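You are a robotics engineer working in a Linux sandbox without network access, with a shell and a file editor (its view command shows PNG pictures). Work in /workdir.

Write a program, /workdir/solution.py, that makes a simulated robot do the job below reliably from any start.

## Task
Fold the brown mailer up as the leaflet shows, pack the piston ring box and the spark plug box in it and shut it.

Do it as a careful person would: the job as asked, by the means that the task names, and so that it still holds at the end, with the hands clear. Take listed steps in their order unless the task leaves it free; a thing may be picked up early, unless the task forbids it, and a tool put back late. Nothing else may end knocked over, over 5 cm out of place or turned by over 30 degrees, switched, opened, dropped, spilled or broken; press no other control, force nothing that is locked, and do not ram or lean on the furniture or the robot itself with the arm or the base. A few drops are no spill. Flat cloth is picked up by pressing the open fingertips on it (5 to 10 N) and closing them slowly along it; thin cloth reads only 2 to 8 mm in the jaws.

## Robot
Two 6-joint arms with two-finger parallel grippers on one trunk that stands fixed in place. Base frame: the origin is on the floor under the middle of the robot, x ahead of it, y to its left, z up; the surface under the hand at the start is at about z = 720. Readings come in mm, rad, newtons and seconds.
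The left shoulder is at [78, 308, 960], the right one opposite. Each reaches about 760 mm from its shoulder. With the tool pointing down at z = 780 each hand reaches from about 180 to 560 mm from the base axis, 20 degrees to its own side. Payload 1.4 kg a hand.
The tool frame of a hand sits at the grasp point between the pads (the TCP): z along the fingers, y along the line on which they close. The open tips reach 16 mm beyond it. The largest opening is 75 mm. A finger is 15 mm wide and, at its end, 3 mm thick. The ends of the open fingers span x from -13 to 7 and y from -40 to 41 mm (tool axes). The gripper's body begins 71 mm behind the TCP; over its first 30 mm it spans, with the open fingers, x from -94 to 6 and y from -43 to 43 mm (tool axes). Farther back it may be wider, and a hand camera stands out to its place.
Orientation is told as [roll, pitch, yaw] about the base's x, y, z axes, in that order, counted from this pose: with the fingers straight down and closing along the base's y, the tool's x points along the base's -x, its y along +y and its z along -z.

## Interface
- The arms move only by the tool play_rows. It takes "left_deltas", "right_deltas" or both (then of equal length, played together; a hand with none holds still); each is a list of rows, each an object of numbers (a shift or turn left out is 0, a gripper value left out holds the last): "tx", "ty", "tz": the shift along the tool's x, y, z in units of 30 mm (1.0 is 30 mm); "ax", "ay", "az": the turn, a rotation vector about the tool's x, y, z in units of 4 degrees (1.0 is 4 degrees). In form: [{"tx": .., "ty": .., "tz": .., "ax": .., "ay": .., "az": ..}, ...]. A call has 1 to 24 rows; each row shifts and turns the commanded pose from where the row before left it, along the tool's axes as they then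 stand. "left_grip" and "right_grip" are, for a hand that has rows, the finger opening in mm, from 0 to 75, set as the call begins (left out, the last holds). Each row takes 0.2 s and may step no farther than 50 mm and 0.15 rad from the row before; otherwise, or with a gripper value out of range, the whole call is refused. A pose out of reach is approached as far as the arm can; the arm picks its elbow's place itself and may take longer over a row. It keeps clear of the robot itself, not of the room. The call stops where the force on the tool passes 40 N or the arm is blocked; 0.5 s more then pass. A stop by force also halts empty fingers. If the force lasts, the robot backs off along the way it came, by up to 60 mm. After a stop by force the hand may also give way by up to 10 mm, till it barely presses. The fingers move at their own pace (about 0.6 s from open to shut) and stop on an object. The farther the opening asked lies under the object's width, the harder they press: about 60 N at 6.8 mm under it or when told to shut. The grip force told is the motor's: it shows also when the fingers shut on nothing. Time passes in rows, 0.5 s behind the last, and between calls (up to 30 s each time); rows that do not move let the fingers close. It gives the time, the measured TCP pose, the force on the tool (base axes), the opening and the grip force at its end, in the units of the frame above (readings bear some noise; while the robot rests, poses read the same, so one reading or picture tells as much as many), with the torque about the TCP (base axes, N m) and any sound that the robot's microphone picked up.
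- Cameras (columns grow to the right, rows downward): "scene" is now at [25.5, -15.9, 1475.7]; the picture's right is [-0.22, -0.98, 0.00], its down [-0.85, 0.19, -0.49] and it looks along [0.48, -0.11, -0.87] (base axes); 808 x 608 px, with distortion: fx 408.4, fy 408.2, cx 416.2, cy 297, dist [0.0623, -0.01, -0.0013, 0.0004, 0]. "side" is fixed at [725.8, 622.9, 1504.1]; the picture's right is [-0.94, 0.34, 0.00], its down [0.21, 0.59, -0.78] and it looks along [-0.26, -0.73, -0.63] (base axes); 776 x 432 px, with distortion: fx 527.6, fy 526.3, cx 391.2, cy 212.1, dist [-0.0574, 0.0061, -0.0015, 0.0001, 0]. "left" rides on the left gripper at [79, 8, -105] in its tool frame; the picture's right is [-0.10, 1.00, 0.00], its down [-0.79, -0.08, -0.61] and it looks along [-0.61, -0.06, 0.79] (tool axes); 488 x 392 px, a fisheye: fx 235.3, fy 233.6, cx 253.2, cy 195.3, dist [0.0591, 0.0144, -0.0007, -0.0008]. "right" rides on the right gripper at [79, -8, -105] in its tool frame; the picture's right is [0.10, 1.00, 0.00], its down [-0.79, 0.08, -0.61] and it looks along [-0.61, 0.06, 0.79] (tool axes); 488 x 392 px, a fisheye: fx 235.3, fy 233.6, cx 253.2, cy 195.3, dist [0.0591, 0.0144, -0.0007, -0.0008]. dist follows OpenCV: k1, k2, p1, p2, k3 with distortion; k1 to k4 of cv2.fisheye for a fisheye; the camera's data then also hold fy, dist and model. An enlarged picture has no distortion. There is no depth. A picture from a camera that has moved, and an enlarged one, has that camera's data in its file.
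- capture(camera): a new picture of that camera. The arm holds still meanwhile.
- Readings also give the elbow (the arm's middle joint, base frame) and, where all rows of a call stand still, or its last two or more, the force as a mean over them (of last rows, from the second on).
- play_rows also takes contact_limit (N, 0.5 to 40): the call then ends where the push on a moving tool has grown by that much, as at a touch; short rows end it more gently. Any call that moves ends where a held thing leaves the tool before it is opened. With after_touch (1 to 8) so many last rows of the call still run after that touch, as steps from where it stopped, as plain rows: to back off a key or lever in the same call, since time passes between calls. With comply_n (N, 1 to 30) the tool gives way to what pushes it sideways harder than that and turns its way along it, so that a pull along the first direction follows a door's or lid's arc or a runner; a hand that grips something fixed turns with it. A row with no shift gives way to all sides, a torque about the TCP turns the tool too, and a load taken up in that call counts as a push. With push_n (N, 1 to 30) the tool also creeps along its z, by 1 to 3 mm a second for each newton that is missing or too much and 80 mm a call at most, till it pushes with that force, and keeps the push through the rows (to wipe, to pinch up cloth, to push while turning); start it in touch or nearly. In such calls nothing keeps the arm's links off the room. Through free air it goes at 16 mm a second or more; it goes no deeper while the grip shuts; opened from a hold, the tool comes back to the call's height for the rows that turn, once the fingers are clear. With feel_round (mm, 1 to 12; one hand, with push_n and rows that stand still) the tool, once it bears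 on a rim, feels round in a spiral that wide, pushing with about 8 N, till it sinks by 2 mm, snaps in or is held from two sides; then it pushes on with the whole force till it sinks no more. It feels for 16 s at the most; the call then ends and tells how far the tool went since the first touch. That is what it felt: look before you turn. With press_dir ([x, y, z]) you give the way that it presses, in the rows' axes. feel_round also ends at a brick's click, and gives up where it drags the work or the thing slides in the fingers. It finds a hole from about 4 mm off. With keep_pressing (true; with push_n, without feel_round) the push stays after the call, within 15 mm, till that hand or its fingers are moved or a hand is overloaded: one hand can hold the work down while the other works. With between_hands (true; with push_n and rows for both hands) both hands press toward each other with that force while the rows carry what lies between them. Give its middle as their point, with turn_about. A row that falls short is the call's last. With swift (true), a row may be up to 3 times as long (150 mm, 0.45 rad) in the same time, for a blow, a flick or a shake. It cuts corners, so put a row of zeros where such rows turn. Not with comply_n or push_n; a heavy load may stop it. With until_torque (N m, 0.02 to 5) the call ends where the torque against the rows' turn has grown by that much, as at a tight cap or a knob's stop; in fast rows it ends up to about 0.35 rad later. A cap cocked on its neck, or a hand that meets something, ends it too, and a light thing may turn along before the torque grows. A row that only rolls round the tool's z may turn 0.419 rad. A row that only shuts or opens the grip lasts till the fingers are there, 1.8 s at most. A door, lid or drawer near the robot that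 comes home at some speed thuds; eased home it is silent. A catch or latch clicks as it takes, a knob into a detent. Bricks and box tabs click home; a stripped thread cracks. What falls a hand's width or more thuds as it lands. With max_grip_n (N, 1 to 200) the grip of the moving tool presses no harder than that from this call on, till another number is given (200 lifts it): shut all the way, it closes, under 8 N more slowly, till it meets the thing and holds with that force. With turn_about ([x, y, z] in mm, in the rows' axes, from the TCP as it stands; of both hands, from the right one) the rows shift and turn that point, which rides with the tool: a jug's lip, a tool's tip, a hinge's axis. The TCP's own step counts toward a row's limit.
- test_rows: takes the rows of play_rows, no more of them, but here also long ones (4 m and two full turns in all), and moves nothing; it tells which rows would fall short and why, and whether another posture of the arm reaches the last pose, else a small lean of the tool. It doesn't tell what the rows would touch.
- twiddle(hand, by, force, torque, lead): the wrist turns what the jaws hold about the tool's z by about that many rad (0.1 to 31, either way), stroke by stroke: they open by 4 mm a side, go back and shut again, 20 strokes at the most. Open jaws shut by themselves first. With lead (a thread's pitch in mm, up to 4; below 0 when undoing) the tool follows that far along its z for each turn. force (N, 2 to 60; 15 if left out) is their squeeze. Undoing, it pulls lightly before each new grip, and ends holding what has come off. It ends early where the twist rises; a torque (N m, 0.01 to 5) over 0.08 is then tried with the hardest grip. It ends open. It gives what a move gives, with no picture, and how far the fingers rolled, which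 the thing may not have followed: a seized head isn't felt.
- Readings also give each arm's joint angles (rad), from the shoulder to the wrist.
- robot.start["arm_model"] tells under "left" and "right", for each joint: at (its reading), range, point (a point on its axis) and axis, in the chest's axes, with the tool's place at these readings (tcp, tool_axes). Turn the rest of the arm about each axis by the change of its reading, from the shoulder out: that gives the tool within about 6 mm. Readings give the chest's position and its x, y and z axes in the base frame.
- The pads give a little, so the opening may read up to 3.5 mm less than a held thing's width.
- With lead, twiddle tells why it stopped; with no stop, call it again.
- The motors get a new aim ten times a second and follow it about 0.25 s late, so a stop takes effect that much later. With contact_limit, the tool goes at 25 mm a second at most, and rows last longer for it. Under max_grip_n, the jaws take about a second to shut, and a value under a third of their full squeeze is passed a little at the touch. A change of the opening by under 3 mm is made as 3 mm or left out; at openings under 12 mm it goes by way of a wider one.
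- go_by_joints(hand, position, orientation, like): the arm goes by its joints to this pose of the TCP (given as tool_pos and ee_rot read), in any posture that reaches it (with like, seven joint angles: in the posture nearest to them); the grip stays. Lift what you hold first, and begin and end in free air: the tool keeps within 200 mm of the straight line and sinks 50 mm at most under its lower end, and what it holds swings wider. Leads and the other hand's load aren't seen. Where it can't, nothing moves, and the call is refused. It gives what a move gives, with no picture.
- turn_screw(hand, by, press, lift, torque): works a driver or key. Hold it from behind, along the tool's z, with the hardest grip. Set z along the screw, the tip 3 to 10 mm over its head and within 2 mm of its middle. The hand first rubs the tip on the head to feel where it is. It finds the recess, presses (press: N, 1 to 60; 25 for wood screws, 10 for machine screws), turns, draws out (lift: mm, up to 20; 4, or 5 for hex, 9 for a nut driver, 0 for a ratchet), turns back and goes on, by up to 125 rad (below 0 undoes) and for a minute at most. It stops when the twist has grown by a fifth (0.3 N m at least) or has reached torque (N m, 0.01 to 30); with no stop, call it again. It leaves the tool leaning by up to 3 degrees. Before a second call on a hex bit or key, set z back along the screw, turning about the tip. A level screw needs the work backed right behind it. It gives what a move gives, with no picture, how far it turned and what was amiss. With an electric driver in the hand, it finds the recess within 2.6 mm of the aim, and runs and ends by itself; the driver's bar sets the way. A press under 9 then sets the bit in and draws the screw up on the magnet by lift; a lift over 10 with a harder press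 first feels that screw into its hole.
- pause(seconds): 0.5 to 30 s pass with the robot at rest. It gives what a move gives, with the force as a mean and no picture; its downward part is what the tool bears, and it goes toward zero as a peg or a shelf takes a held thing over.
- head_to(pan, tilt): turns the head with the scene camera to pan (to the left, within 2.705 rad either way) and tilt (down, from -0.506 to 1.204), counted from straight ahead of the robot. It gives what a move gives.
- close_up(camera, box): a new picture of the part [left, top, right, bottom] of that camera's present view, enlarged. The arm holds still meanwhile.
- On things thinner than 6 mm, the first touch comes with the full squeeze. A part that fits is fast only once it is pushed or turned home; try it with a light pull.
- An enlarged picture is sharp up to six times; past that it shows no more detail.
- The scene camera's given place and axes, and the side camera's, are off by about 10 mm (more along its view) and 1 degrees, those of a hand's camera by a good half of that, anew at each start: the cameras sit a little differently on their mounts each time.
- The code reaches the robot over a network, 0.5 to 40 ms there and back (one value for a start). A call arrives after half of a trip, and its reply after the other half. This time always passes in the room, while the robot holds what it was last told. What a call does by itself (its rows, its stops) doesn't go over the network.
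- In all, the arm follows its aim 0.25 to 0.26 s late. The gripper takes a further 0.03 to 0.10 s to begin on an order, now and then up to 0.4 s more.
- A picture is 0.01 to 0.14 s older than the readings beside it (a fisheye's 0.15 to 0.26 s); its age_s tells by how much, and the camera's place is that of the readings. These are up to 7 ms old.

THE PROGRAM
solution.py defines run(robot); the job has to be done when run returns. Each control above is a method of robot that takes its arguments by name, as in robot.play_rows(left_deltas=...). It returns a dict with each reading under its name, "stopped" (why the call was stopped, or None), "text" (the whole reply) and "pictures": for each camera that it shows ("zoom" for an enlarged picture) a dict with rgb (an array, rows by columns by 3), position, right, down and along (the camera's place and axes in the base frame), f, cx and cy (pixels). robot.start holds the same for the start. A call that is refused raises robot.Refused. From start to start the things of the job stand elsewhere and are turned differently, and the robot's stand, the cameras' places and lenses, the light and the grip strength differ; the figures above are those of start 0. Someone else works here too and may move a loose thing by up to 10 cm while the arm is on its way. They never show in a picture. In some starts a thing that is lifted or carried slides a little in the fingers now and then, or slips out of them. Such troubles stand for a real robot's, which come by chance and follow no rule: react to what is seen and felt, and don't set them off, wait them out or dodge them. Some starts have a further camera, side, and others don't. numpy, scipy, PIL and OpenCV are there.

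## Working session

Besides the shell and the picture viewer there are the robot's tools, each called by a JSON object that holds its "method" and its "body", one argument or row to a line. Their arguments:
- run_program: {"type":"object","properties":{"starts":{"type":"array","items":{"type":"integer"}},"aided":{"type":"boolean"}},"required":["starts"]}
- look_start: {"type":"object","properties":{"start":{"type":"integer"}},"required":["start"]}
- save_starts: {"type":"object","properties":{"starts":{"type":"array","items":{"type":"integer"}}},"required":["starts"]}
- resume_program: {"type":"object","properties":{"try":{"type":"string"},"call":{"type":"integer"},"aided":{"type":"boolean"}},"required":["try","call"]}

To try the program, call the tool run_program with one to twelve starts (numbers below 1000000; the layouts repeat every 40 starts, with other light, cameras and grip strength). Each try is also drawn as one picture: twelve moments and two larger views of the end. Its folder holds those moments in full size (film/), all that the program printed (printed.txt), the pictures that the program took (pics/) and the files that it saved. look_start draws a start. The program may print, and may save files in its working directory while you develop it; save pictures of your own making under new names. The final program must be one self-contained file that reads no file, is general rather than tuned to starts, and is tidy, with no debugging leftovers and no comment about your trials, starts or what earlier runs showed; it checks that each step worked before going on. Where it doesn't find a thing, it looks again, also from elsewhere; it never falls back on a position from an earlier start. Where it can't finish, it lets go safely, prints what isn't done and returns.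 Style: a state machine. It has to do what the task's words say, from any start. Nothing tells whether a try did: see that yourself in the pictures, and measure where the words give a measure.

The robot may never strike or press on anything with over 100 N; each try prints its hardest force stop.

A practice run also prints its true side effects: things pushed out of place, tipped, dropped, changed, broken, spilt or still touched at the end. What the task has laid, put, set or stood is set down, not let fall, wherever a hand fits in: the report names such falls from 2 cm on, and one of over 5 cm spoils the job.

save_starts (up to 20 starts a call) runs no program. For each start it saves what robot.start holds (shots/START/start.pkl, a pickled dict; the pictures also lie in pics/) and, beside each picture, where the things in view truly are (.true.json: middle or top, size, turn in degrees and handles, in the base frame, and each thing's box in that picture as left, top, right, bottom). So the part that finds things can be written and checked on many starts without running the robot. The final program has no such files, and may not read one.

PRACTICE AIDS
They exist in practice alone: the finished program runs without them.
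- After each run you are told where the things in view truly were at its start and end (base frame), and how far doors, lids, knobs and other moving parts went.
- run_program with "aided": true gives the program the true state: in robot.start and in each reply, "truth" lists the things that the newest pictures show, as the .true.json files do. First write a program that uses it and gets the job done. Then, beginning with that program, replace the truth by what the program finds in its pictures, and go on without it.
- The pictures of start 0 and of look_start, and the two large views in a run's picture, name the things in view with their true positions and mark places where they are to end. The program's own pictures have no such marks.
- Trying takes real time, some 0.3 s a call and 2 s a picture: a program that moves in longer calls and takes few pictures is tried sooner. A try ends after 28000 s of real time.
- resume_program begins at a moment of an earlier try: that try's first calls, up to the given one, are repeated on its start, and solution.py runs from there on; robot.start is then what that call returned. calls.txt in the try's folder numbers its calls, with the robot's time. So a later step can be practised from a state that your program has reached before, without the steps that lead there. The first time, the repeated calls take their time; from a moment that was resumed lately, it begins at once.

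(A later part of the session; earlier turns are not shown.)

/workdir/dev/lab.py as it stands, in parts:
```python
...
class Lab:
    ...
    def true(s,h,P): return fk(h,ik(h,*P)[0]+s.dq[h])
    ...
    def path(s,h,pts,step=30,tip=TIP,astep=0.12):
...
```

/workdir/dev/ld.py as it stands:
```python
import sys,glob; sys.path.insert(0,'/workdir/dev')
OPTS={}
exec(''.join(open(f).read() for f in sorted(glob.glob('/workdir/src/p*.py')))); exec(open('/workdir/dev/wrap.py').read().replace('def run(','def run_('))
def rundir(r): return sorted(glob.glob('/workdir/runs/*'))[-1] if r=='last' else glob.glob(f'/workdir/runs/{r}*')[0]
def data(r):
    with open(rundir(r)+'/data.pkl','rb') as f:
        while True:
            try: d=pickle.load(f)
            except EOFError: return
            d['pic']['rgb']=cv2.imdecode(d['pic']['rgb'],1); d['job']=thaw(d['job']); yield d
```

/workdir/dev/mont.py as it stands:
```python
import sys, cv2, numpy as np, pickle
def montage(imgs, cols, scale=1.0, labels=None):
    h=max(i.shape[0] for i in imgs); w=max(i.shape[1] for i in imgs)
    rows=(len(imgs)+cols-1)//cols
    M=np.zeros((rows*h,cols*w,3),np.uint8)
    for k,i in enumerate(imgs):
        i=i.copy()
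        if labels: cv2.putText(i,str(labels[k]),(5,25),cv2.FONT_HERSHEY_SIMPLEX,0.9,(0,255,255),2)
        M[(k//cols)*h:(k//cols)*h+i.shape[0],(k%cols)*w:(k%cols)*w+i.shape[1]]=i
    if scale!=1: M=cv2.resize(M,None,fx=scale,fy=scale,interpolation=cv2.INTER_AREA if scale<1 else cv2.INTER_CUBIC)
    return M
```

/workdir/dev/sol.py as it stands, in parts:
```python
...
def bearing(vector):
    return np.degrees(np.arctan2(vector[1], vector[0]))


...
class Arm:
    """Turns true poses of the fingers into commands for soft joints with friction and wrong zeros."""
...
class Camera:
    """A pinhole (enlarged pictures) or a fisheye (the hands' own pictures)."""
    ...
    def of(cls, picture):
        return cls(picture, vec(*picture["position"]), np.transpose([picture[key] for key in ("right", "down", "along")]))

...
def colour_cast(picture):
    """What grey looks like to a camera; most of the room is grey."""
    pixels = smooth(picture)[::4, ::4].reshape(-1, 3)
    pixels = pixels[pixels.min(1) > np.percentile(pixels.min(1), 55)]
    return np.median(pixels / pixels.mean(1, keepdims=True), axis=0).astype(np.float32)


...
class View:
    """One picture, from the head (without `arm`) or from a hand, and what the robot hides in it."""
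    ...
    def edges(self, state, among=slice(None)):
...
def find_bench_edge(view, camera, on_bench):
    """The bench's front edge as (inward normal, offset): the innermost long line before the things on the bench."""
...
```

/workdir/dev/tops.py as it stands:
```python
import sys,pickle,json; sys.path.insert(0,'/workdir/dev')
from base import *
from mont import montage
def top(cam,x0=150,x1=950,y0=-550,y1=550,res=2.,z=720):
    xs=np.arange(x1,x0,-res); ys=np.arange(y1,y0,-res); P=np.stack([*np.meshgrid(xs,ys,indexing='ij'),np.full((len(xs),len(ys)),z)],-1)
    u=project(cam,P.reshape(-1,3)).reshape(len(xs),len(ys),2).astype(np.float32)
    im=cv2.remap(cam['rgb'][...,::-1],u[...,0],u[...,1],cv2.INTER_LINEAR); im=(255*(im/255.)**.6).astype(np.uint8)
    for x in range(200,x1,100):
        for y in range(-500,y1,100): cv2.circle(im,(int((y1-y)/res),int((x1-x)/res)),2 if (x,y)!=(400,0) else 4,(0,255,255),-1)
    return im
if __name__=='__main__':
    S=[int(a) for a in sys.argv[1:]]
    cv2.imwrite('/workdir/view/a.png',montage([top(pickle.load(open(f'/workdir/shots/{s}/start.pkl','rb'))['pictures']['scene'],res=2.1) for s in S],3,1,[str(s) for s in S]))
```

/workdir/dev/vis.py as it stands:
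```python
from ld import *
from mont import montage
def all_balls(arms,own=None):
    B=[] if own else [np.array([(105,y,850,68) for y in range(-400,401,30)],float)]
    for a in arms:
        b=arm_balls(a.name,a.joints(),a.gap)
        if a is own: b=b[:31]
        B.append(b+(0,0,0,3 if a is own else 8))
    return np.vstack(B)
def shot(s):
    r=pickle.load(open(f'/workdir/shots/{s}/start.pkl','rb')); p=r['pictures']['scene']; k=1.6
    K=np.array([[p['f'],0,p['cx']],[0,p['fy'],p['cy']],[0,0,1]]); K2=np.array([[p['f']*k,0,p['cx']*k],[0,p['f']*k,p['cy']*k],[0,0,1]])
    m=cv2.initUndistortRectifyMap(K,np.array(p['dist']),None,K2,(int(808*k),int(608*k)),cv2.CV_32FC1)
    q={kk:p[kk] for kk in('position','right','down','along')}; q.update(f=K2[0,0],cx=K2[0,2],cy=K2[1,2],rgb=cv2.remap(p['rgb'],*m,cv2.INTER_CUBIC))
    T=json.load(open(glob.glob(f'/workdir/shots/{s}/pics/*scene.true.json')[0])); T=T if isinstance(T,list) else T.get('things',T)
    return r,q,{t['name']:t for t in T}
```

{"method": "run_program", "body": {
  "starts": [9,10,11,3],
  "aided": true
}}

```text
start 9: the program ran to its end; ended at 86 s after 54 calls; force stops 0; side effects: none; picture: runs/076_start9/film.png
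truly, at the start (base frame, mm): brown mailer middle [330.0, -179.0, 721.0], turned -109.0 degrees; piston ring box middle [538.0, 17.0, 728.0], turned 175.0 degrees; brown mailer inside top [334.0, -180.0, 723.0], turned -109.0 degrees; spark plug box middle [621.0, -60.0, 730.0], turned 143.0 degrees; brown mailer right outer wall middle [292.0, -288.0, 721.0], turned to -0.0 degrees (shut 90.0, open 0.0); brown mailer back wall middle [405.0, -205.0, 721.0], turned to -0.0 degrees (shut 90.0, open 0.0); brown mailer right back ear middle [369.0, -303.0, 721.0], turned to 0.0 degrees (shut 90.0, open 0.0); brown mailer right wall top middle [281.0, -319.0, 721.0], turned to -0.0 degrees (shut 90.0, open 0.0); brown mailer front wall middle [255.0, -152.0, 721.0], turned to 0.0 degrees (shut 90.0, open 0.0); brown mailer right front ear middle [221.0, -251.0, 721.0], turned to -0.0 degrees (shut 90.0, open 0.0); brown mailer right inner wall middle [270.0, -349.0, 721.0], turned to -0.0 degrees (shut 90.0, open 0.0); brown mailer right lid wing middle [448.0, -322.0, 721.0], turned to 0.0 degrees (shut 90.0, open 0.0); brown mailer lid middle [479.0, -231.0, 721.0], turned to -0.0 degrees (shut 90.0, open 0.0); brown mailer left outer wall middle [368.0, -70.0, 721.0], turned to -0.0 degrees (shut 90.0, open 0.0); brown mailer left back ear middle [438.0, -106.0, 721.0], turned to 0.0 degrees (shut 90.0, open 0.0); brown mailer left front ear middle [290.0, -54.0, 721.0], turned to -0.0 degrees (shut 90.0, open 0.0)
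truly, at the end (base frame, mm): brown mailer middle [330.0, -179.0, 721.0], turned -109.0 degrees; piston ring box middle [638.0, 285.0, 728.0], turned 177.0 degrees; brown mailer inside top [334.0, -180.0, 723.0], turned -109.0 degrees; spark plug box middle [644.0, 180.0, 730.0], turned 169.0 degrees; brown mailer right inner wall middle [270.0, -349.0, 721.0], turned to -0.0 degrees (shut 90.0, open 0.0); lapping stick middle [385.0, -476.0, 729.0], turned -127.0 degrees; brown mailer right wall top middle [281.0, -319.0, 721.0], turned to -0.0 degrees (shut 90.0, open 0.0); brown mailer right outer wall middle [292.0, -288.0, 721.0], turned to -0.0 degrees (shut 90.0, open 0.0); brown mailer right back ear middle [369.0, -303.0, 721.0], turned to 0.0 degrees (shut 90.0, open 0.0); wire brush middle [297.0, -580.0, 740.0], turned -60.0 degrees; brown mailer right front ear middle [221.0, -251.0, 721.0], turned to -0.0 degrees (shut 90.0, open 0.0); brown mailer right lid wing middle [448.0, -322.0, 721.0], turned to 0.0 degrees (shut 90.0, open 0.0); spark plug middle [142.0, -604.0, 728.0], turned -85.0 degrees; brown mailer back wall middle [405.0, -205.0, 721.0], turned to -0.0 degrees (shut 90.0, open 0.0); piston middle [453.0, -636.0, 743.0], turned -105.0 degrees; brown mailer lid middle [479.0, -231.0, 721.0], turned to -0.0 degrees (shut 90.0, open 0.0)
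truly, parts that move: brown mailer right outer wall turns from 90 (shut) to 0 (open) degrees: -0 at the start, -0 to -0 on the way, -0 at the end; brown mailer back wall turns from 90 (shut) to 0 (open) degrees: -0 at the start, -0 to -0 on the way, -0 at the end; brown mailer right back ear turns from 90 (shut) to 0 (open) degrees: 0 at the start, 0 to 0 on the way, 0 at the end; brown mailer right wall top turns from 90 (shut) to 0 (open) degrees: -0 at the start, -0 to -0 on the way, -0 at the end; brown mailer front wall turns from 90 (shut) to 0 (open) degrees: 0 at the start, 0 to 0 on the way, 0 at the end; brown mailer right front ear turns from 90 (shut) to 0 (open) degrees: -0 at the start, -0 to -0 on the way, -0 at the end; brown mailer right inner wall turns from 90 (shut) to 0 (open) degrees: -0 at the start, -0 to -0 on the way, -0 at the end; brown mailer right lid wing turns from 90 (shut) to 0 (open) degrees: 0 at the start, 0 to 0 on the way, 0 at the end
== [0] find 16:14:39 t=0 cpu=1
[5] LOOK 0.92 box 330,-179,0 -109 t0 | 
[6] LOOK 0.96 box 330,-179,0 -109 t0 | 
[12] sight l 0.88 corr [ 6.   2.6 11.5]
[17] sight r 0.90 corr [-5.7  6.3  7.8]
edge -45.0 196 target [410. -25. 720.] [(array([531.,  18., 728.]), -5), (array([614., -60., 730.]), -37)]
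== [20] park 16:15:24 t=32 cpu=8
piston ring box left 174.66666666666666 30 [645.  284.9 727. ]
parcel from hand 1.1954082382732358 [4.  1.8 0. ] 1.0
   [31] gripped l goal [-254.6  135.1    7. ] miss [0.5 1.3 2.4] F [-0.5  0.5 -0.1] gap 54.4 13.1
   [33] down l goal [-539.8  147.2    7. ] miss [-1.   6.1  2.8] F [-0.9  0.8  3.3] gap 54.4 12.6
[635.1 285.9 728. ] -2.333333333333333
spark plug box left 143.33333333333334 48 [647.8 178.4 728.5]
parcel from hand 1.326148469256142 [3.2 4.5 0. ] 1.0
   [48] gripped l goal [-206.6  240.5    8.5] miss [0.9 0.5 3.4] F [-0.2 -1.9  1.2] gap 23.7 11.8
   [50] down l goal [-439.7  185.8    8.5] miss [-0.   4.5  3.4] F [ 1.3 -1.3  3.4] gap 23.7 11.5
[641.6 181.5 730. ] -11.33333333333333
== [54] stop before drag 16:16:18 t=86 cpu=10

start 10: the program crashed; ended at 32 s after 20 calls; force stops 0; side effects: none; picture: runs/076_start10/film.png
truly, at the start (base frame, mm): brown mailer middle [351.0, -81.0, 721.0], turned -117.0 degrees; piston ring box middle [640.0, -15.0, 728.0], turned 131.0 degrees; brown mailer inside top [355.0, -83.0, 723.0], turned -117.0 degrees; spark plug box middle [558.0, 60.0, 730.0], turned -14.0 degrees; brown mailer left front ear middle [328.0, 47.0, 721.0], turned to -0.0 degrees (shut 90.0, open 0.0); brown mailer right outer wall middle [299.0, -184.0, 721.0], turned to -0.0 degrees (shut 90.0, open 0.0); brown mailer right front ear middle [234.0, -139.0, 721.0], turned to -0.0 degrees (shut 90.0, open 0.0); brown mailer right wall top middle [284.0, -214.0, 721.0], turned to -0.0 degrees (shut 90.0, open 0.0); brown mailer front wall middle [280.0, -45.0, 721.0], turned to 0.0 degrees (shut 90.0, open 0.0); brown mailer right back ear middle [374.0, -210.0, 721.0], turned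 to 0.0 degrees (shut 90.0, open 0.0); brown mailer right inner wall middle [270.0, -242.0, 721.0], turned to -0.0 degrees (shut 90.0, open 0.0); brown mailer back wall middle [423.0, -118.0, 721.0], turned to -0.0 degrees (shut 90.0, open 0.0); brown mailer left outer wall middle [403.0, 22.0, 721.0], turned to -0.0 degrees (shut 90.0, open 0.0); brown mailer left wall top middle [418.0, 51.0, 721.0], turned to -0.0 degrees (shut 90.0, open 0.0); brown mailer left inner wall middle [433.0, 80.0, 721.0], turned to -0.0 degrees (shut 90.0, open 0.0); brown mailer right lid wing middle [449.0, -239.0, 721.0], turned to 0.0 degrees (shut 90.0, open 0.0)
truly, at the end (base frame, mm): brown mailer middle [351.0, -81.0, 721.0], turned -117.0 degrees; piston ring box middle [640.0, -15.0, 728.0], turned 131.0 degrees; brown mailer inside top [355.0, -83.0, 723.0], turned -117.0 degrees; spark plug box middle [558.0, 60.0, 730.0], turned -14.0 degrees; lapping stick middle [421.0, -440.0, 729.0], turned -127.0 degrees; wire brush middle [332.0, -544.0, 740.0], turned -60.0 degrees; spark plug middle [177.0, -569.0, 728.0], turned -85.0 degrees; brown mailer right inner wall middle [270.0, -242.0, 721.0], turned to -0.0 degrees (shut 90.0, open 0.0); brown mailer right wall top middle [284.0, -214.0, 721.0], turned to -0.0 degrees (shut 90.0, open 0.0); brown mailer right back ear middle [374.0, -210.0, 721.0], turned to 0.0 degrees (shut 90.0, open 0.0); brown mailer right outer wall middle [299.0, -184.0, 721.0], turned to -0.0 degrees (shut 90.0, open 0.0); brown mailer right lid wing middle [449.0, -239.0, 721.0], turned to 0.0 degrees (shut 90.0, open 0.0); piston middle [488.0, -601.0, 743.0], turned -105.0 degrees; brown mailer right front ear middle [234.0, -139.0,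 721.0], turned to -0.0 degrees (shut 90.0, open 0.0); head nut middle [264.0, -723.0, 729.0], turned -135.0 degrees; steel rinsing cup middle [431.0, -728.0, 758.0], turned -135.0 degrees
truly, parts that move: brown mailer left front ear turns from 90 (shut) to 0 (open) degrees: -0 at the start, -0 to -0 on the way, -0 at the end; brown mailer right outer wall turns from 90 (shut) to 0 (open) degrees: -0 at the start, -0 to -0 on the way, -0 at the end; brown mailer right front ear turns from 90 (shut) to 0 (open) degrees: -0 at the start, -0 to -0 on the way, -0 at the end; brown mailer right wall top turns from 90 (shut) to 0 (open) degrees: -0 at the start, -0 to -0 on the way, -0 at the end; brown mailer front wall turns from 90 (shut) to 0 (open) degrees: 0 at the start, 0 to 0 on the way, 0 at the end; brown mailer right back ear turns from 90 (shut) to 0 (open) degrees: 0 at the start, 0 to 0 on the way, 0 at the end; brown mailer right inner wall turns from 90 (shut) to 0 (open) degrees: -0 at the start, -0 to -0 on the way, -0 at the end; brown mailer back wall turns from 90 (shut) to 0 (open) degrees: -0 at the start, -0 to -0 on the way, -0 at the end
== [0] find 16:14:39 t=0 cpu=1
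[5] LOOK 0.93 box 351,-81,0 -117 t0 | 
[6] LOOK 0.96 box 351,-81,0 -117 t0 | 
[12] sight l 0.87 corr [13.6 17.  12.4]
[17] sight r 0.86 corr [-4.8 13.3 12.8]
edge -45.5 216 target [410. -55. 720.] [(array([644., -36., 728.]), -50), (array([563.,  40., 730.]), -13)]
== [20] park 16:15:24 t=32 cpu=8
Traceback (most recent call last):
  File "solution.py", line 2026, in run
    try: job.run()
         ~~~~~~~^^
  File "solution.py", line 1352, in run
    self.state, setbacks = self.step(), 0
                           ~~~~~~~~~^^
  File "solution.py", line 2024, in logged
    print(f'== [{tap.n}]',s.state,stamp); return step(s)
                                                 ~~~~^^^
  File "solution.py", line 1377, in step
    return getattr(self, self.state)()
           ~~~~~~~~~~~~~~~~~~~~~~~~~^^
  File "solution.py", line 1465, in park
    print(parcel.name, arm.name, camera, tilt, place.point)
                                               ^^^^^^^^^^^
AttributeError: 'NoneType' object has no attribute 'point'

start 11: the program ran to its end; ended at 78 s after 45 calls; force stops 0; side effects: none; picture: runs/076_start11/film.png
truly, at the start (base frame, mm): brown mailer middle [313.0, -78.0, 721.0], turned -103.0 degrees; piston ring box middle [557.0, 82.0, 728.0], turned 8.0 degrees; brown mailer inside top [317.0, -79.0, 723.0], turned -103.0 degrees; spark plug box middle [502.0, 199.0, 730.0], turned 59.0 degrees; brown mailer right outer wall middle [287.0, -191.0, 721.0], turned to -0.0 degrees (shut 90.0, open 0.0); brown mailer right wall top middle [280.0, -223.0, 721.0], turned to -0.0 degrees (shut 90.0, open 0.0); brown mailer right back ear middle [366.0, -197.0, 721.0], turned to 0.0 degrees (shut 90.0, open 0.0); brown mailer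 right front ear middle [213.0, -162.0, 721.0], turned to -0.0 degrees (shut 90.0, open 0.0); brown mailer right inner wall middle [273.0, -254.0, 721.0], turned to -0.0 degrees (shut 90.0, open 0.0); brown mailer back wall middle [391.0, -96.0, 721.0], turned to -0.0 degrees (shut 90.0, open 0.0); brown mailer front wall middle [235.0, -60.0, 721.0], turned to 0.0 degrees (shut 90.0, open 0.0); brown mailer right lid wing middle [446.0, -207.0, 721.0], turned to 0.0 degrees (shut 90.0, open 0.0); brown mailer lid middle [467.0, -113.0, 721.0], turned to -0.0 degrees (shut 90.0, open 0.0); brown mailer left outer wall middle [338.0, 35.0, 721.0], turned to -0.0 degrees (shut 90.0, open 0.0); brown mailer left back ear middle [412.0, 6.0, 721.0], turned to 0.0 degrees (shut 90.0, open 0.0); brown mailer left front ear middle [259.0, 41.0, 721.0], turned to -0.0 degrees (shut 90.0, open 0.0)
truly, at the end (base frame, mm): brown mailer middle [313.0, -78.0, 721.0], turned -103.0 degrees; piston ring box middle [640.0, 308.0, 728.0], turned 0.0 degrees; brown mailer inside top [317.0, -79.0, 723.0], turned -103.0 degrees; spark plug box middle [637.0, 201.0, 730.0], turned -12.0 degrees; wire brush middle [297.0, -509.0, 740.0], turned -60.0 degrees; lapping stick middle [385.0, -405.0, 729.0], turned -127.0 degrees; brown mailer right inner wall middle [273.0, -254.0, 721.0], turned to -0.0 degrees (shut 90.0, open 0.0); spark plug middle [142.0, -533.0, 728.0], turned -85.0 degrees; piston middle [453.0, -566.0, 743.0], turned -105.0 degrees; brown mailer right wall top middle [280.0, -223.0, 721.0], turned to -0.0 degrees (shut 90.0, open 0.0); brown mailer right outer wall middle [287.0, -191.0, 721.0], turned to -0.0 degrees (shut 90.0, open 0.0); brown mailer right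 back ear middle [366.0, -197.0, 721.0], turned to 0.0 degrees (shut 90.0, open 0.0); brown mailer right lid wing middle [446.0, -207.0, 721.0], turned to 0.0 degrees (shut 90.0, open 0.0); head nut middle [228.0, -688.0, 729.0], turned -135.0 degrees; steel rinsing cup middle [396.0, -693.0, 758.0], turned -135.0 degrees; brown mailer right front ear middle [213.0, -162.0, 721.0], turned to -0.0 degrees (shut 90.0, open 0.0)
truly, parts that move: brown mailer right outer wall turns from 90 (shut) to 0 (open) degrees: -0 at the start, -0 to -0 on the way, -0 at the end; brown mailer right wall top turns from 90 (shut) to 0 (open) degrees: -0 at the start, -0 to -0 on the way, -0 at the end; brown mailer right back ear turns from 90 (shut) to 0 (open) degrees: 0 at the start, 0 to 0 on the way, 0 at the end; brown mailer right front ear turns from 90 (shut) to 0 (open) degrees: -0 at the start, -0 to -0 on the way, -0 at the end; brown mailer right inner wall turns from 90 (shut) to 0 (open) degrees: -0 at the start, -0 to -0 on the way, -0 at the end; brown mailer back wall turns from 90 (shut) to 0 (open) degrees: -0 at the start, -0 to -0 on the way, -0 at the end; brown mailer front wall turns from 90 (shut) to 0 (open) degrees: 0 at the start, 0 to 0 on the way, 0 at the end; brown mailer right lid wing turns from 90 (shut) to 0 (open) degrees: 0 at the start, 0 to 0 on the way, 0 at the end
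== [0] find 16:14:40 t=0 cpu=1
[5] LOOK 0.95 box 313,-78,0 -103 t0 | 
[6] LOOK 0.97 box 313,-78,0 -103 t0 | 
[12] sight l 0.91 corr [ 5.2 -1.1 13.4]
[17] sight r 0.91 corr [-9.1  9.9  9.4]
edge -45.5 131 target [400.  20. 720.] [(array([547.,  90., 728.]), 9), (array([492., 207., 730.]), 59)]
== [20] park 16:15:24 t=32 cpu=8
piston ring box left 188.66666666666666 30 [645. 300. 727.]
parcel from hand 1.3088983171942545 [ 6.2 -8.8  0. ] -1.0
   [26] gripped l goal [-211.7  206.4    7. ] miss [-1.5  0.7  1.5] F [ 0.1 -0.5  1.2] gap 54.3 13.6
   [28] down l goal [-443.5  241.7    7. ] miss [1.1 5.8 3.4] F [ 1.  -4.8  2.4] gap 54.3 13.7
[639.9 307.5 728. ] 1.7763568394002505e-15
spark plug box left 239.0 30 [644.9 194.1 727. ]
[34] sight l 0.00 corr [ 0.8 -1.3 -1. ]
[35] LOOK 0.97 box 313,-78,0 -103 t0 | 
[35] sight l 0.00 corr [0. 0. 0.]
parcel from hand 1.2361796745127198 [  7.5 -10.7   0. ] 0.0
   [39] gripped l goal [-314.8  124.4    7. ] miss [-0.2 -1.   1.1] F [-0.4 -1.3  0.7] gap 23.4 12.6
   [41] down l goal [-340.3  265.1    7. ] miss [0.2 5.  3.7] F [-0.8  1.3  1.6] gap 23.4 12.6
[636.8 201.3 730. ] -12.0
== [45] stop before drag 16:16:14 t=78 cpu=11

start 3: the program crashed; ended at 10 s after 10 calls; force stops 0; side effects: none; picture: runs/076_start3/film.png
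truly, at the start (base frame, mm): brown mailer middle [435.0, -150.0, 721.0], turned -140.0 degrees; piston ring box middle [723.0, -55.0, 728.0], turned 37.0 degrees; brown mailer inside top [438.0, -154.0, 723.0], turned -140.0 degrees; spark plug box middle [560.0, 61.0, 730.0], turned -41.0 degrees; brown mailer right wall top middle [321.0, -245.0, 721.0], turned to -0.0 degrees (shut 90.0, open 0.0); brown mailer right outer wall middle [346.0, -224.0, 721.0], turned to -0.0 degrees (shut 90.0, open 0.0); brown mailer right inner wall middle [297.0, -266.0, 721.0], turned to -0.0 degrees (shut 90.0, open 0.0); brown mailer right back ear middle [405.0, -278.0, 721.0], turned to 0.0 degrees (shut 90.0, open 0.0); brown mailer right front ear middle [305.0, -157.0, 721.0], turned to -0.0 degrees (shut 90.0, open 0.0); brown mailer right lid wing middle [463.0, -334.0, 721.0], turned to 0.0 degrees (shut 90.0, open 0.0); brown mailer back wall middle [487.0, -212.0, 721.0], turned to -0.0 degrees (shut 90.0, open 0.0); brown mailer front wall middle [384.0, -89.0, 721.0], turned to 0.0 degrees (shut 90.0, open 0.0); brown mailer lid middle [537.0, -272.0, 721.0], turned to -0.0 degrees (shut 90.0, open 0.0); lapping stick middle [491.0, -440.0, 729.0], turned -127.0 degrees; brown mailer left back ear middle [566.0, -144.0, 721.0], turned to 0.0 degrees (shut 90.0, open 0.0); brown mailer left outer wall middle [524.0, -77.0, 721.0], turned to -0.0 degrees (shut 90.0, open 0.0)
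truly, at the end (base frame, mm): brown mailer middle [435.0, -150.0, 721.0], turned -140.0 degrees; piston ring box middle [723.0, -55.0, 728.0], turned 37.0 degrees; brown mailer inside top [438.0, -154.0, 723.0], turned -140.0 degrees; spark plug box middle [560.0, 61.0, 730.0], turned -41.0 degrees; spark plug middle [248.0, -569.0, 728.0], turned -85.0 degrees; brown mailer right inner wall middle [297.0, -266.0, 721.0], turned to -0.0 degrees (shut 90.0, open 0.0); wire brush middle [403.0, -544.0, 740.0], turned -60.0 degrees; brown mailer right wall top middle [321.0, -245.0, 721.0], turned to -0.0 degrees (shut 90.0, open 0.0); brown mailer right back ear middle [405.0, -278.0, 721.0], turned to 0.0 degrees (shut 90.0, open 0.0); lapping stick middle [491.0, -440.0, 729.0], turned -127.0 degrees; brown mailer right lid wing middle [463.0, -334.0, 721.0], turned to 0.0 degrees (shut 90.0, open 0.0); brown mailer right outer wall middle [346.0, -224.0, 721.0], turned to -0.0 degrees (shut 90.0, open 0.0); brown mailer right front ear middle [305.0, -157.0, 721.0], turned to -0.0 degrees (shut 90.0, open 0.0); brown mailer lid middle [537.0, -272.0, 721.0], turned to -0.0 degrees (shut 90.0, open 0.0); brown mailer back wall middle [487.0, -212.0, 721.0], turned to -0.0 degrees (shut 90.0, open 0.0); head nut middle [334.0, -723.0, 729.0], turned -135.0 degrees
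truly, parts that move: brown mailer right wall top turns from 90 (shut) to 0 (open) degrees: -0 at the start, -0 to -0 on the way, -0 at the end; brown mailer right outer wall turns from 90 (shut) to 0 (open) degrees: -0 at the start, -0 to -0 on the way, -0 at the end; brown mailer right inner wall turns from 90 (shut) to 0 (open) degrees: -0 at the start, -0 to -0 on the way, -0 at the end; brown mailer right back ear turns from 90 (shut) to 0 (open) degrees: 0 at the start, 0 to 0 on the way, 0 at the end; brown mailer right front ear turns from 90 (shut) to 0 (open) degrees: -0 at the start, -0 to -0 on the way, -0 at the end; brown mailer right lid wing turns from 90 (shut) to 0 (open) degrees: 0 at the start, 0 to 0 on the way, 0 at the end; brown mailer back wall turns from 90 (shut) to 0 (open) degrees: -0 at the start, -0 to -0 on the way, -0 at the end; brown mailer front wall turns from 90 (shut) to 0 (open) degrees: 0 at the start, 0 to 0 on the way, 0 at the end
== [0] find 16:14:39 t=0 cpu=1
[5] LOOK 0.93 box 435,-150,0 -140 t0 | 
[6] LOOK 0.96 box 435,-150,0 -140 t0 | 
Traceback (most recent call last):
  File "solution.py", line 2026, in run
    try: job.run()
         ~~~~~~~^^
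  File "solution.py", line 1352, in run
    self.state, setbacks = self.step(), 0
                           ~~~~~~~~~^^
  File "solution.py", line 2024, in logged
    print(f'== [{tap.n}]',s.state,stamp); return step(s)
                                                 ~~~~^^^
  File "solution.py", line 1377, in step
    return getattr(self, self.state)()
           ~~~~~~~~~~~~~~~~~~~~~~~~~^^
  File "solution.py", line 1388, in find
    self.calibrate(arm)
    ~~~~~~~~~~~~~~^^^^^
  File "solution.py", line 1216, in calibrate
    self.travel(arm, Spot(point, lean(away - swing, tilt, away + 180 + swing)), grip=75)
    ~~~~~~~~~~~^^^^^^^^^^^^^^^^^^^^^^^^^^^^^^^^^^^^^^^^^^^^^^^^^^^^^^^^^^^^^^^^^^^^^^^^^
  File "solution.py", line 1069, in travel
    raise OutOfReach(f"the {arm.name} hand cannot reach {spot.point.round()}")
<run_path>.OutOfReach: the left hand cannot reach [430. -40. 830.]
```

```bash
cd /workdir && python3 dev/tops.py 3 10 2 19 20 26 && python3 - <<'E'
import sys; sys.path.insert(0,'dev')
from vis import *
for s in range(30):
    r,q,T=shot(s)
    g=lambda n:(f"{T[n]['centre'][0]:4.0f},{T[n]['centre'][1]:5.0f},{T[n]['yaw']:5.0f}" if n in T else ' '*16)
    print(s,g('brown mailer'),'|',g('piston ring box'),'|',g('spark plug box'),'|',g('lapping stick'),'|',g('wire brush'),'side' in r['pictures'],[n for n in T if not n.startswith('brown') and n not in('piston ring box','spark plug box','lapping stick','wire brush','spark plug','piston','head nut','steel rinsing cup')])
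E
```

```text
0  309, -171, -146 |  573,  -90,  -14 |  645,   56,  -91 |                  |                  True []
1  242,  -81, -152 |  550,  -26, -135 |  395,  146,  122 |                  |                  True []
2  426, -179,  -89 |  416,  168,  -63 |  618,   41,  -83 |                  |                  True []
3  435, -150, -140 |  723,  -55,   37 |  560,   61,  -41 |  491, -440, -127 |                  True []
4  258, -100, -110 |  631,  113,  -61 |  488,  114,   74 |                  |                  True []
5  341,  -71, -121 |  530,  145,  -90 |  362,  154,  167 |  350, -370, -127 |                  True []
6  344,  -83, -109 |  524,   68,  103 |  433,  175,  139 |  350, -370, -127 |                  True []
7  415, -280, -115 |  567,    3,  123 |  585, -164,  -34 |                  |                  True []
8  263,  -81, -117 |  510,  228,   41 |  467,   85,  -88 |                  |                  True []
9  330, -179, -109 |  538,   17,  175 |  621,  -60,  143 |                  |                  True []
10  351,  -81, -117 |  640,  -15,  131 |  558,   60,  -14 |                  |                  True []
11  313,  -78, -103 |  557,   82,    8 |  502,  199,   59 |                  |                  True []
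12  473, -201,  -84 |  469,  181,   22 |  624,   55, -169 |                  |                  True []
13  364,  -98, -151 |  641,   46,  -96 |  447,  148, -146 |                  |                  True []
14  332, -126, -127 |  520,  162,  137 |  548,  -34, -180 |  314, -405, -127 |                  True []
15  277, -129, -142 |  523,   -1,   -8 |  478,   90,   75 |  385, -405, -127 |  297, -509,  -60 True ['leaflet']
16  329,  -86, -112 |  495,  162,   86 |  677,   36,    4 |                  |                  True []
17  293, -110, -118 |  544,  -30,   55 |  464,   85,  -68 |                  |                  True []
18  293, -150, -117 |  560,  113,   52 |  527,    2,  -46 |                  |                  True []
19  387, -256, -118 |  646,   19, -141 |  574,  -75,  121 |                  |                  True []
20  370, -141, -104 |  519,   36,  -54 |  657,  -47,   61 |                  |                  True []
21  473, -156,  -57 |  558,  156, -117 |  436,  111,   98 |                  |                  True []
22  356, -105, -119 |  658,  115,  142 |  582,   36,   36 |                  |                  True []
23  436,  -73, -120 |  449,  199, -178 |  374,  113, -123 |  350, -370, -127 |                  True []
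24  345, -158, -118 |  589,  -36,  150 |  437,  119,  -95 |                  |                  True []
25  354, -123, -109 |  580,   22,  121 |  444,  190,   76 |                  |                  True []
26  335, -203, -154 |  662, -171,  -10 |  506,   18,   79 |                  |                  True []
27  390,  -79, -153 |  425,  147,   74 |  317,  111, -105 |                  |                  True []
28  313,  -75, -116 |  549,   23, -179 |  427,  169,  -50 |                  |                  True []
29  363,  -53, -114 |  558,   77, -108 |  446,  228,   24 |                  |                  True []
```

View /workdir/view/a.png

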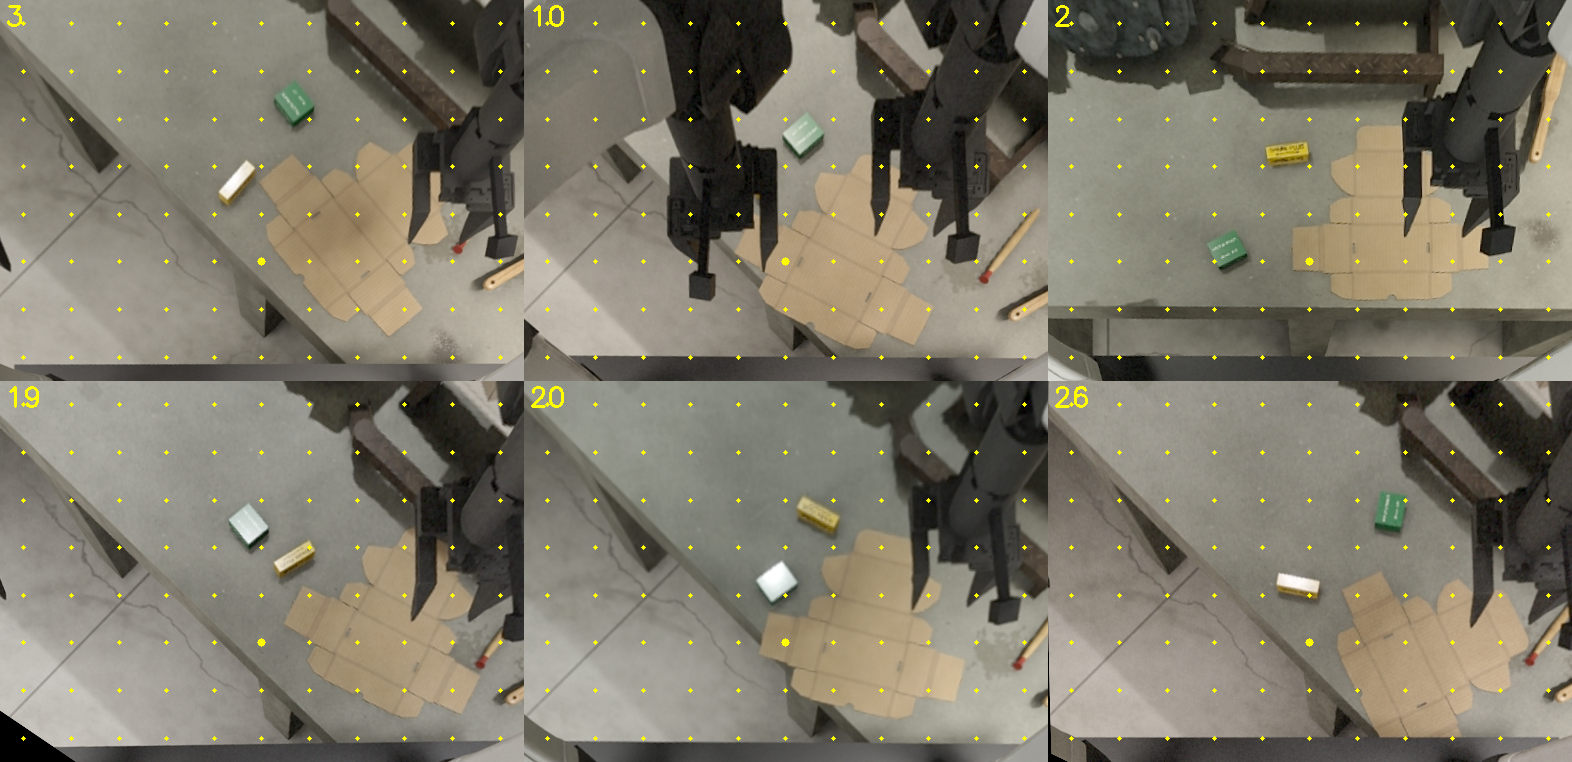

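```bash
cd /workdir && cat > dev/lay.py <<'E'
"""true layouts of the saved starts"""
from vis import *
def layout(s):
    T=json.load(open(glob.glob(f'/workdir/shots/{s}/pics/*scene.true.json')[0])); T={t['name']:t for t in T.get('things',T)}
    for cam in('side','right','left'):
        for f in glob.glob(f'/workdir/shots/{s}/pics/*{cam}.true.json'):
            for t in json.load(open(f))['things']: T.setdefault(t['name'],t)
    return T
if __name__=='__main__':
    for s in range(30):
        T=layout(s); print(s,{n:(T[n]['centre'][:2],T[n].get('size'),T[n].get('yaw')) if s==3 else T[n]['centre'][:2] for n in T if not n.startswith('brown') and 'box' not in n and (s==3 or n in('lapping stick','leaflet','wire brush'))})
E
OMP_NUM_THREADS=1 python3 dev/lay.py
```

```text
0 {}
1 {}
2 {}
3 {'lapping stick': ([491.0, -440.0], [21.0, 21.0, 180.0], -127.0)}
4 {}
5 {'lapping stick': [350.0, -370.0]}
6 {'lapping stick': [350.0, -370.0]}
7 {}
8 {}
9 {}
10 {}
11 {}
12 {}
13 {}
14 {'lapping stick': [314.0, -405.0]}
15 {'lapping stick': [385.0, -405.0], 'wire brush': [297.0, -509.0], 'leaflet': [710.0, -441.0]}
16 {}
17 {}
18 {}
19 {}
20 {}
21 {}
22 {}
23 {'lapping stick': [350.0, -370.0]}
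24 {}
25 {}
26 {}
27 {}
28 {}
29 {}
```

```bash
cd /workdir && cat > dev/mkedges.py <<'E'
from lay import *
out={}
for s in range(30):
    r,q,T=shot(s); T=layout(s); arms=[Arm(n,r) for n in('left','right')]
    v=View(Camera.of(q),colour_cast(q),all_balls(arms)); on=np.array([T[n]['centre'] for n in('brown mailer','piston ring box','spark plug box')]); on[:,2]=720
    sc,n,o=find_bench_edge(v,v.given,on); print(s,round(sc,2),bearing(n).round(1),round(o),'depth',(on@n-o).round())
    out[s]=(float(bearing(n)),float(o))
json.dump(out,open('dev/edges.json','w'))
E
OMP_NUM_THREADS=1 python3 dev/mkedges.py
```

```text
0 0.68 -45.0 193 depth [146. 275. 223.]
1 0.61 -44.0 107 depth [124. 307.  76.]
2 0.8 0.0 306 depth [120. 110. 312.]
3 0.8 -45.0 255 depth [159. 295.  98.]
4 0.42 -44.5 132 depth [122. 239. 136.]
5 0.49 -43.0 120 depth [178. 169.  40.]
6 0.45 -44.0 92 depth [213. 238.  98.]
7 0.81 -45.0 265 depth [227. 134. 265.]
8 0.78 -45.5 107 depth [135.  88. 160.]
9 0.7 -45.0 188 depth [172. 180. 294.]
10 0.36 -46.0 216 depth [ 86. 239. 128.]
11 0.51 -45.0 136 depth [140. 200.  78.]
12 0.82 0.5 357 depth [115. 114. 268.]
13 0.65 -45.0 155 depth [171. 265.  56.]
14 0.77 -44.0 114 depth [213. 148. 304.]
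15 0.78 -46.0 155 depth [130. 209. 112.]
16 0.76 -45.0 139 depth [154.  96. 314.]
17 0.79 -45.0 146 depth [139. 260. 122.]
18 0.7 -45.5 196 depth [116. 116. 172.]
19 0.76 -44.0 249 depth [207. 202. 216.]
20 0.64 -46.0 255 depth [104.  80. 236.]Traceback (most recent call last):
  File "/workdir/dev/mkedges.py", line 6, in <module>
    sc,n,o=find_bench_edge(v,v.given,on); print(s,round(sc,2),bearing(n).round(1),round(o),'depth',(on@n-o).round())
           ~~~~~~~~~~~~~~~^^^^^^^^^^^^^^
  File "<string>", line 926, in find_bench_edge
IndexError: index -1 is out of bounds for axis 0 with size 0
```

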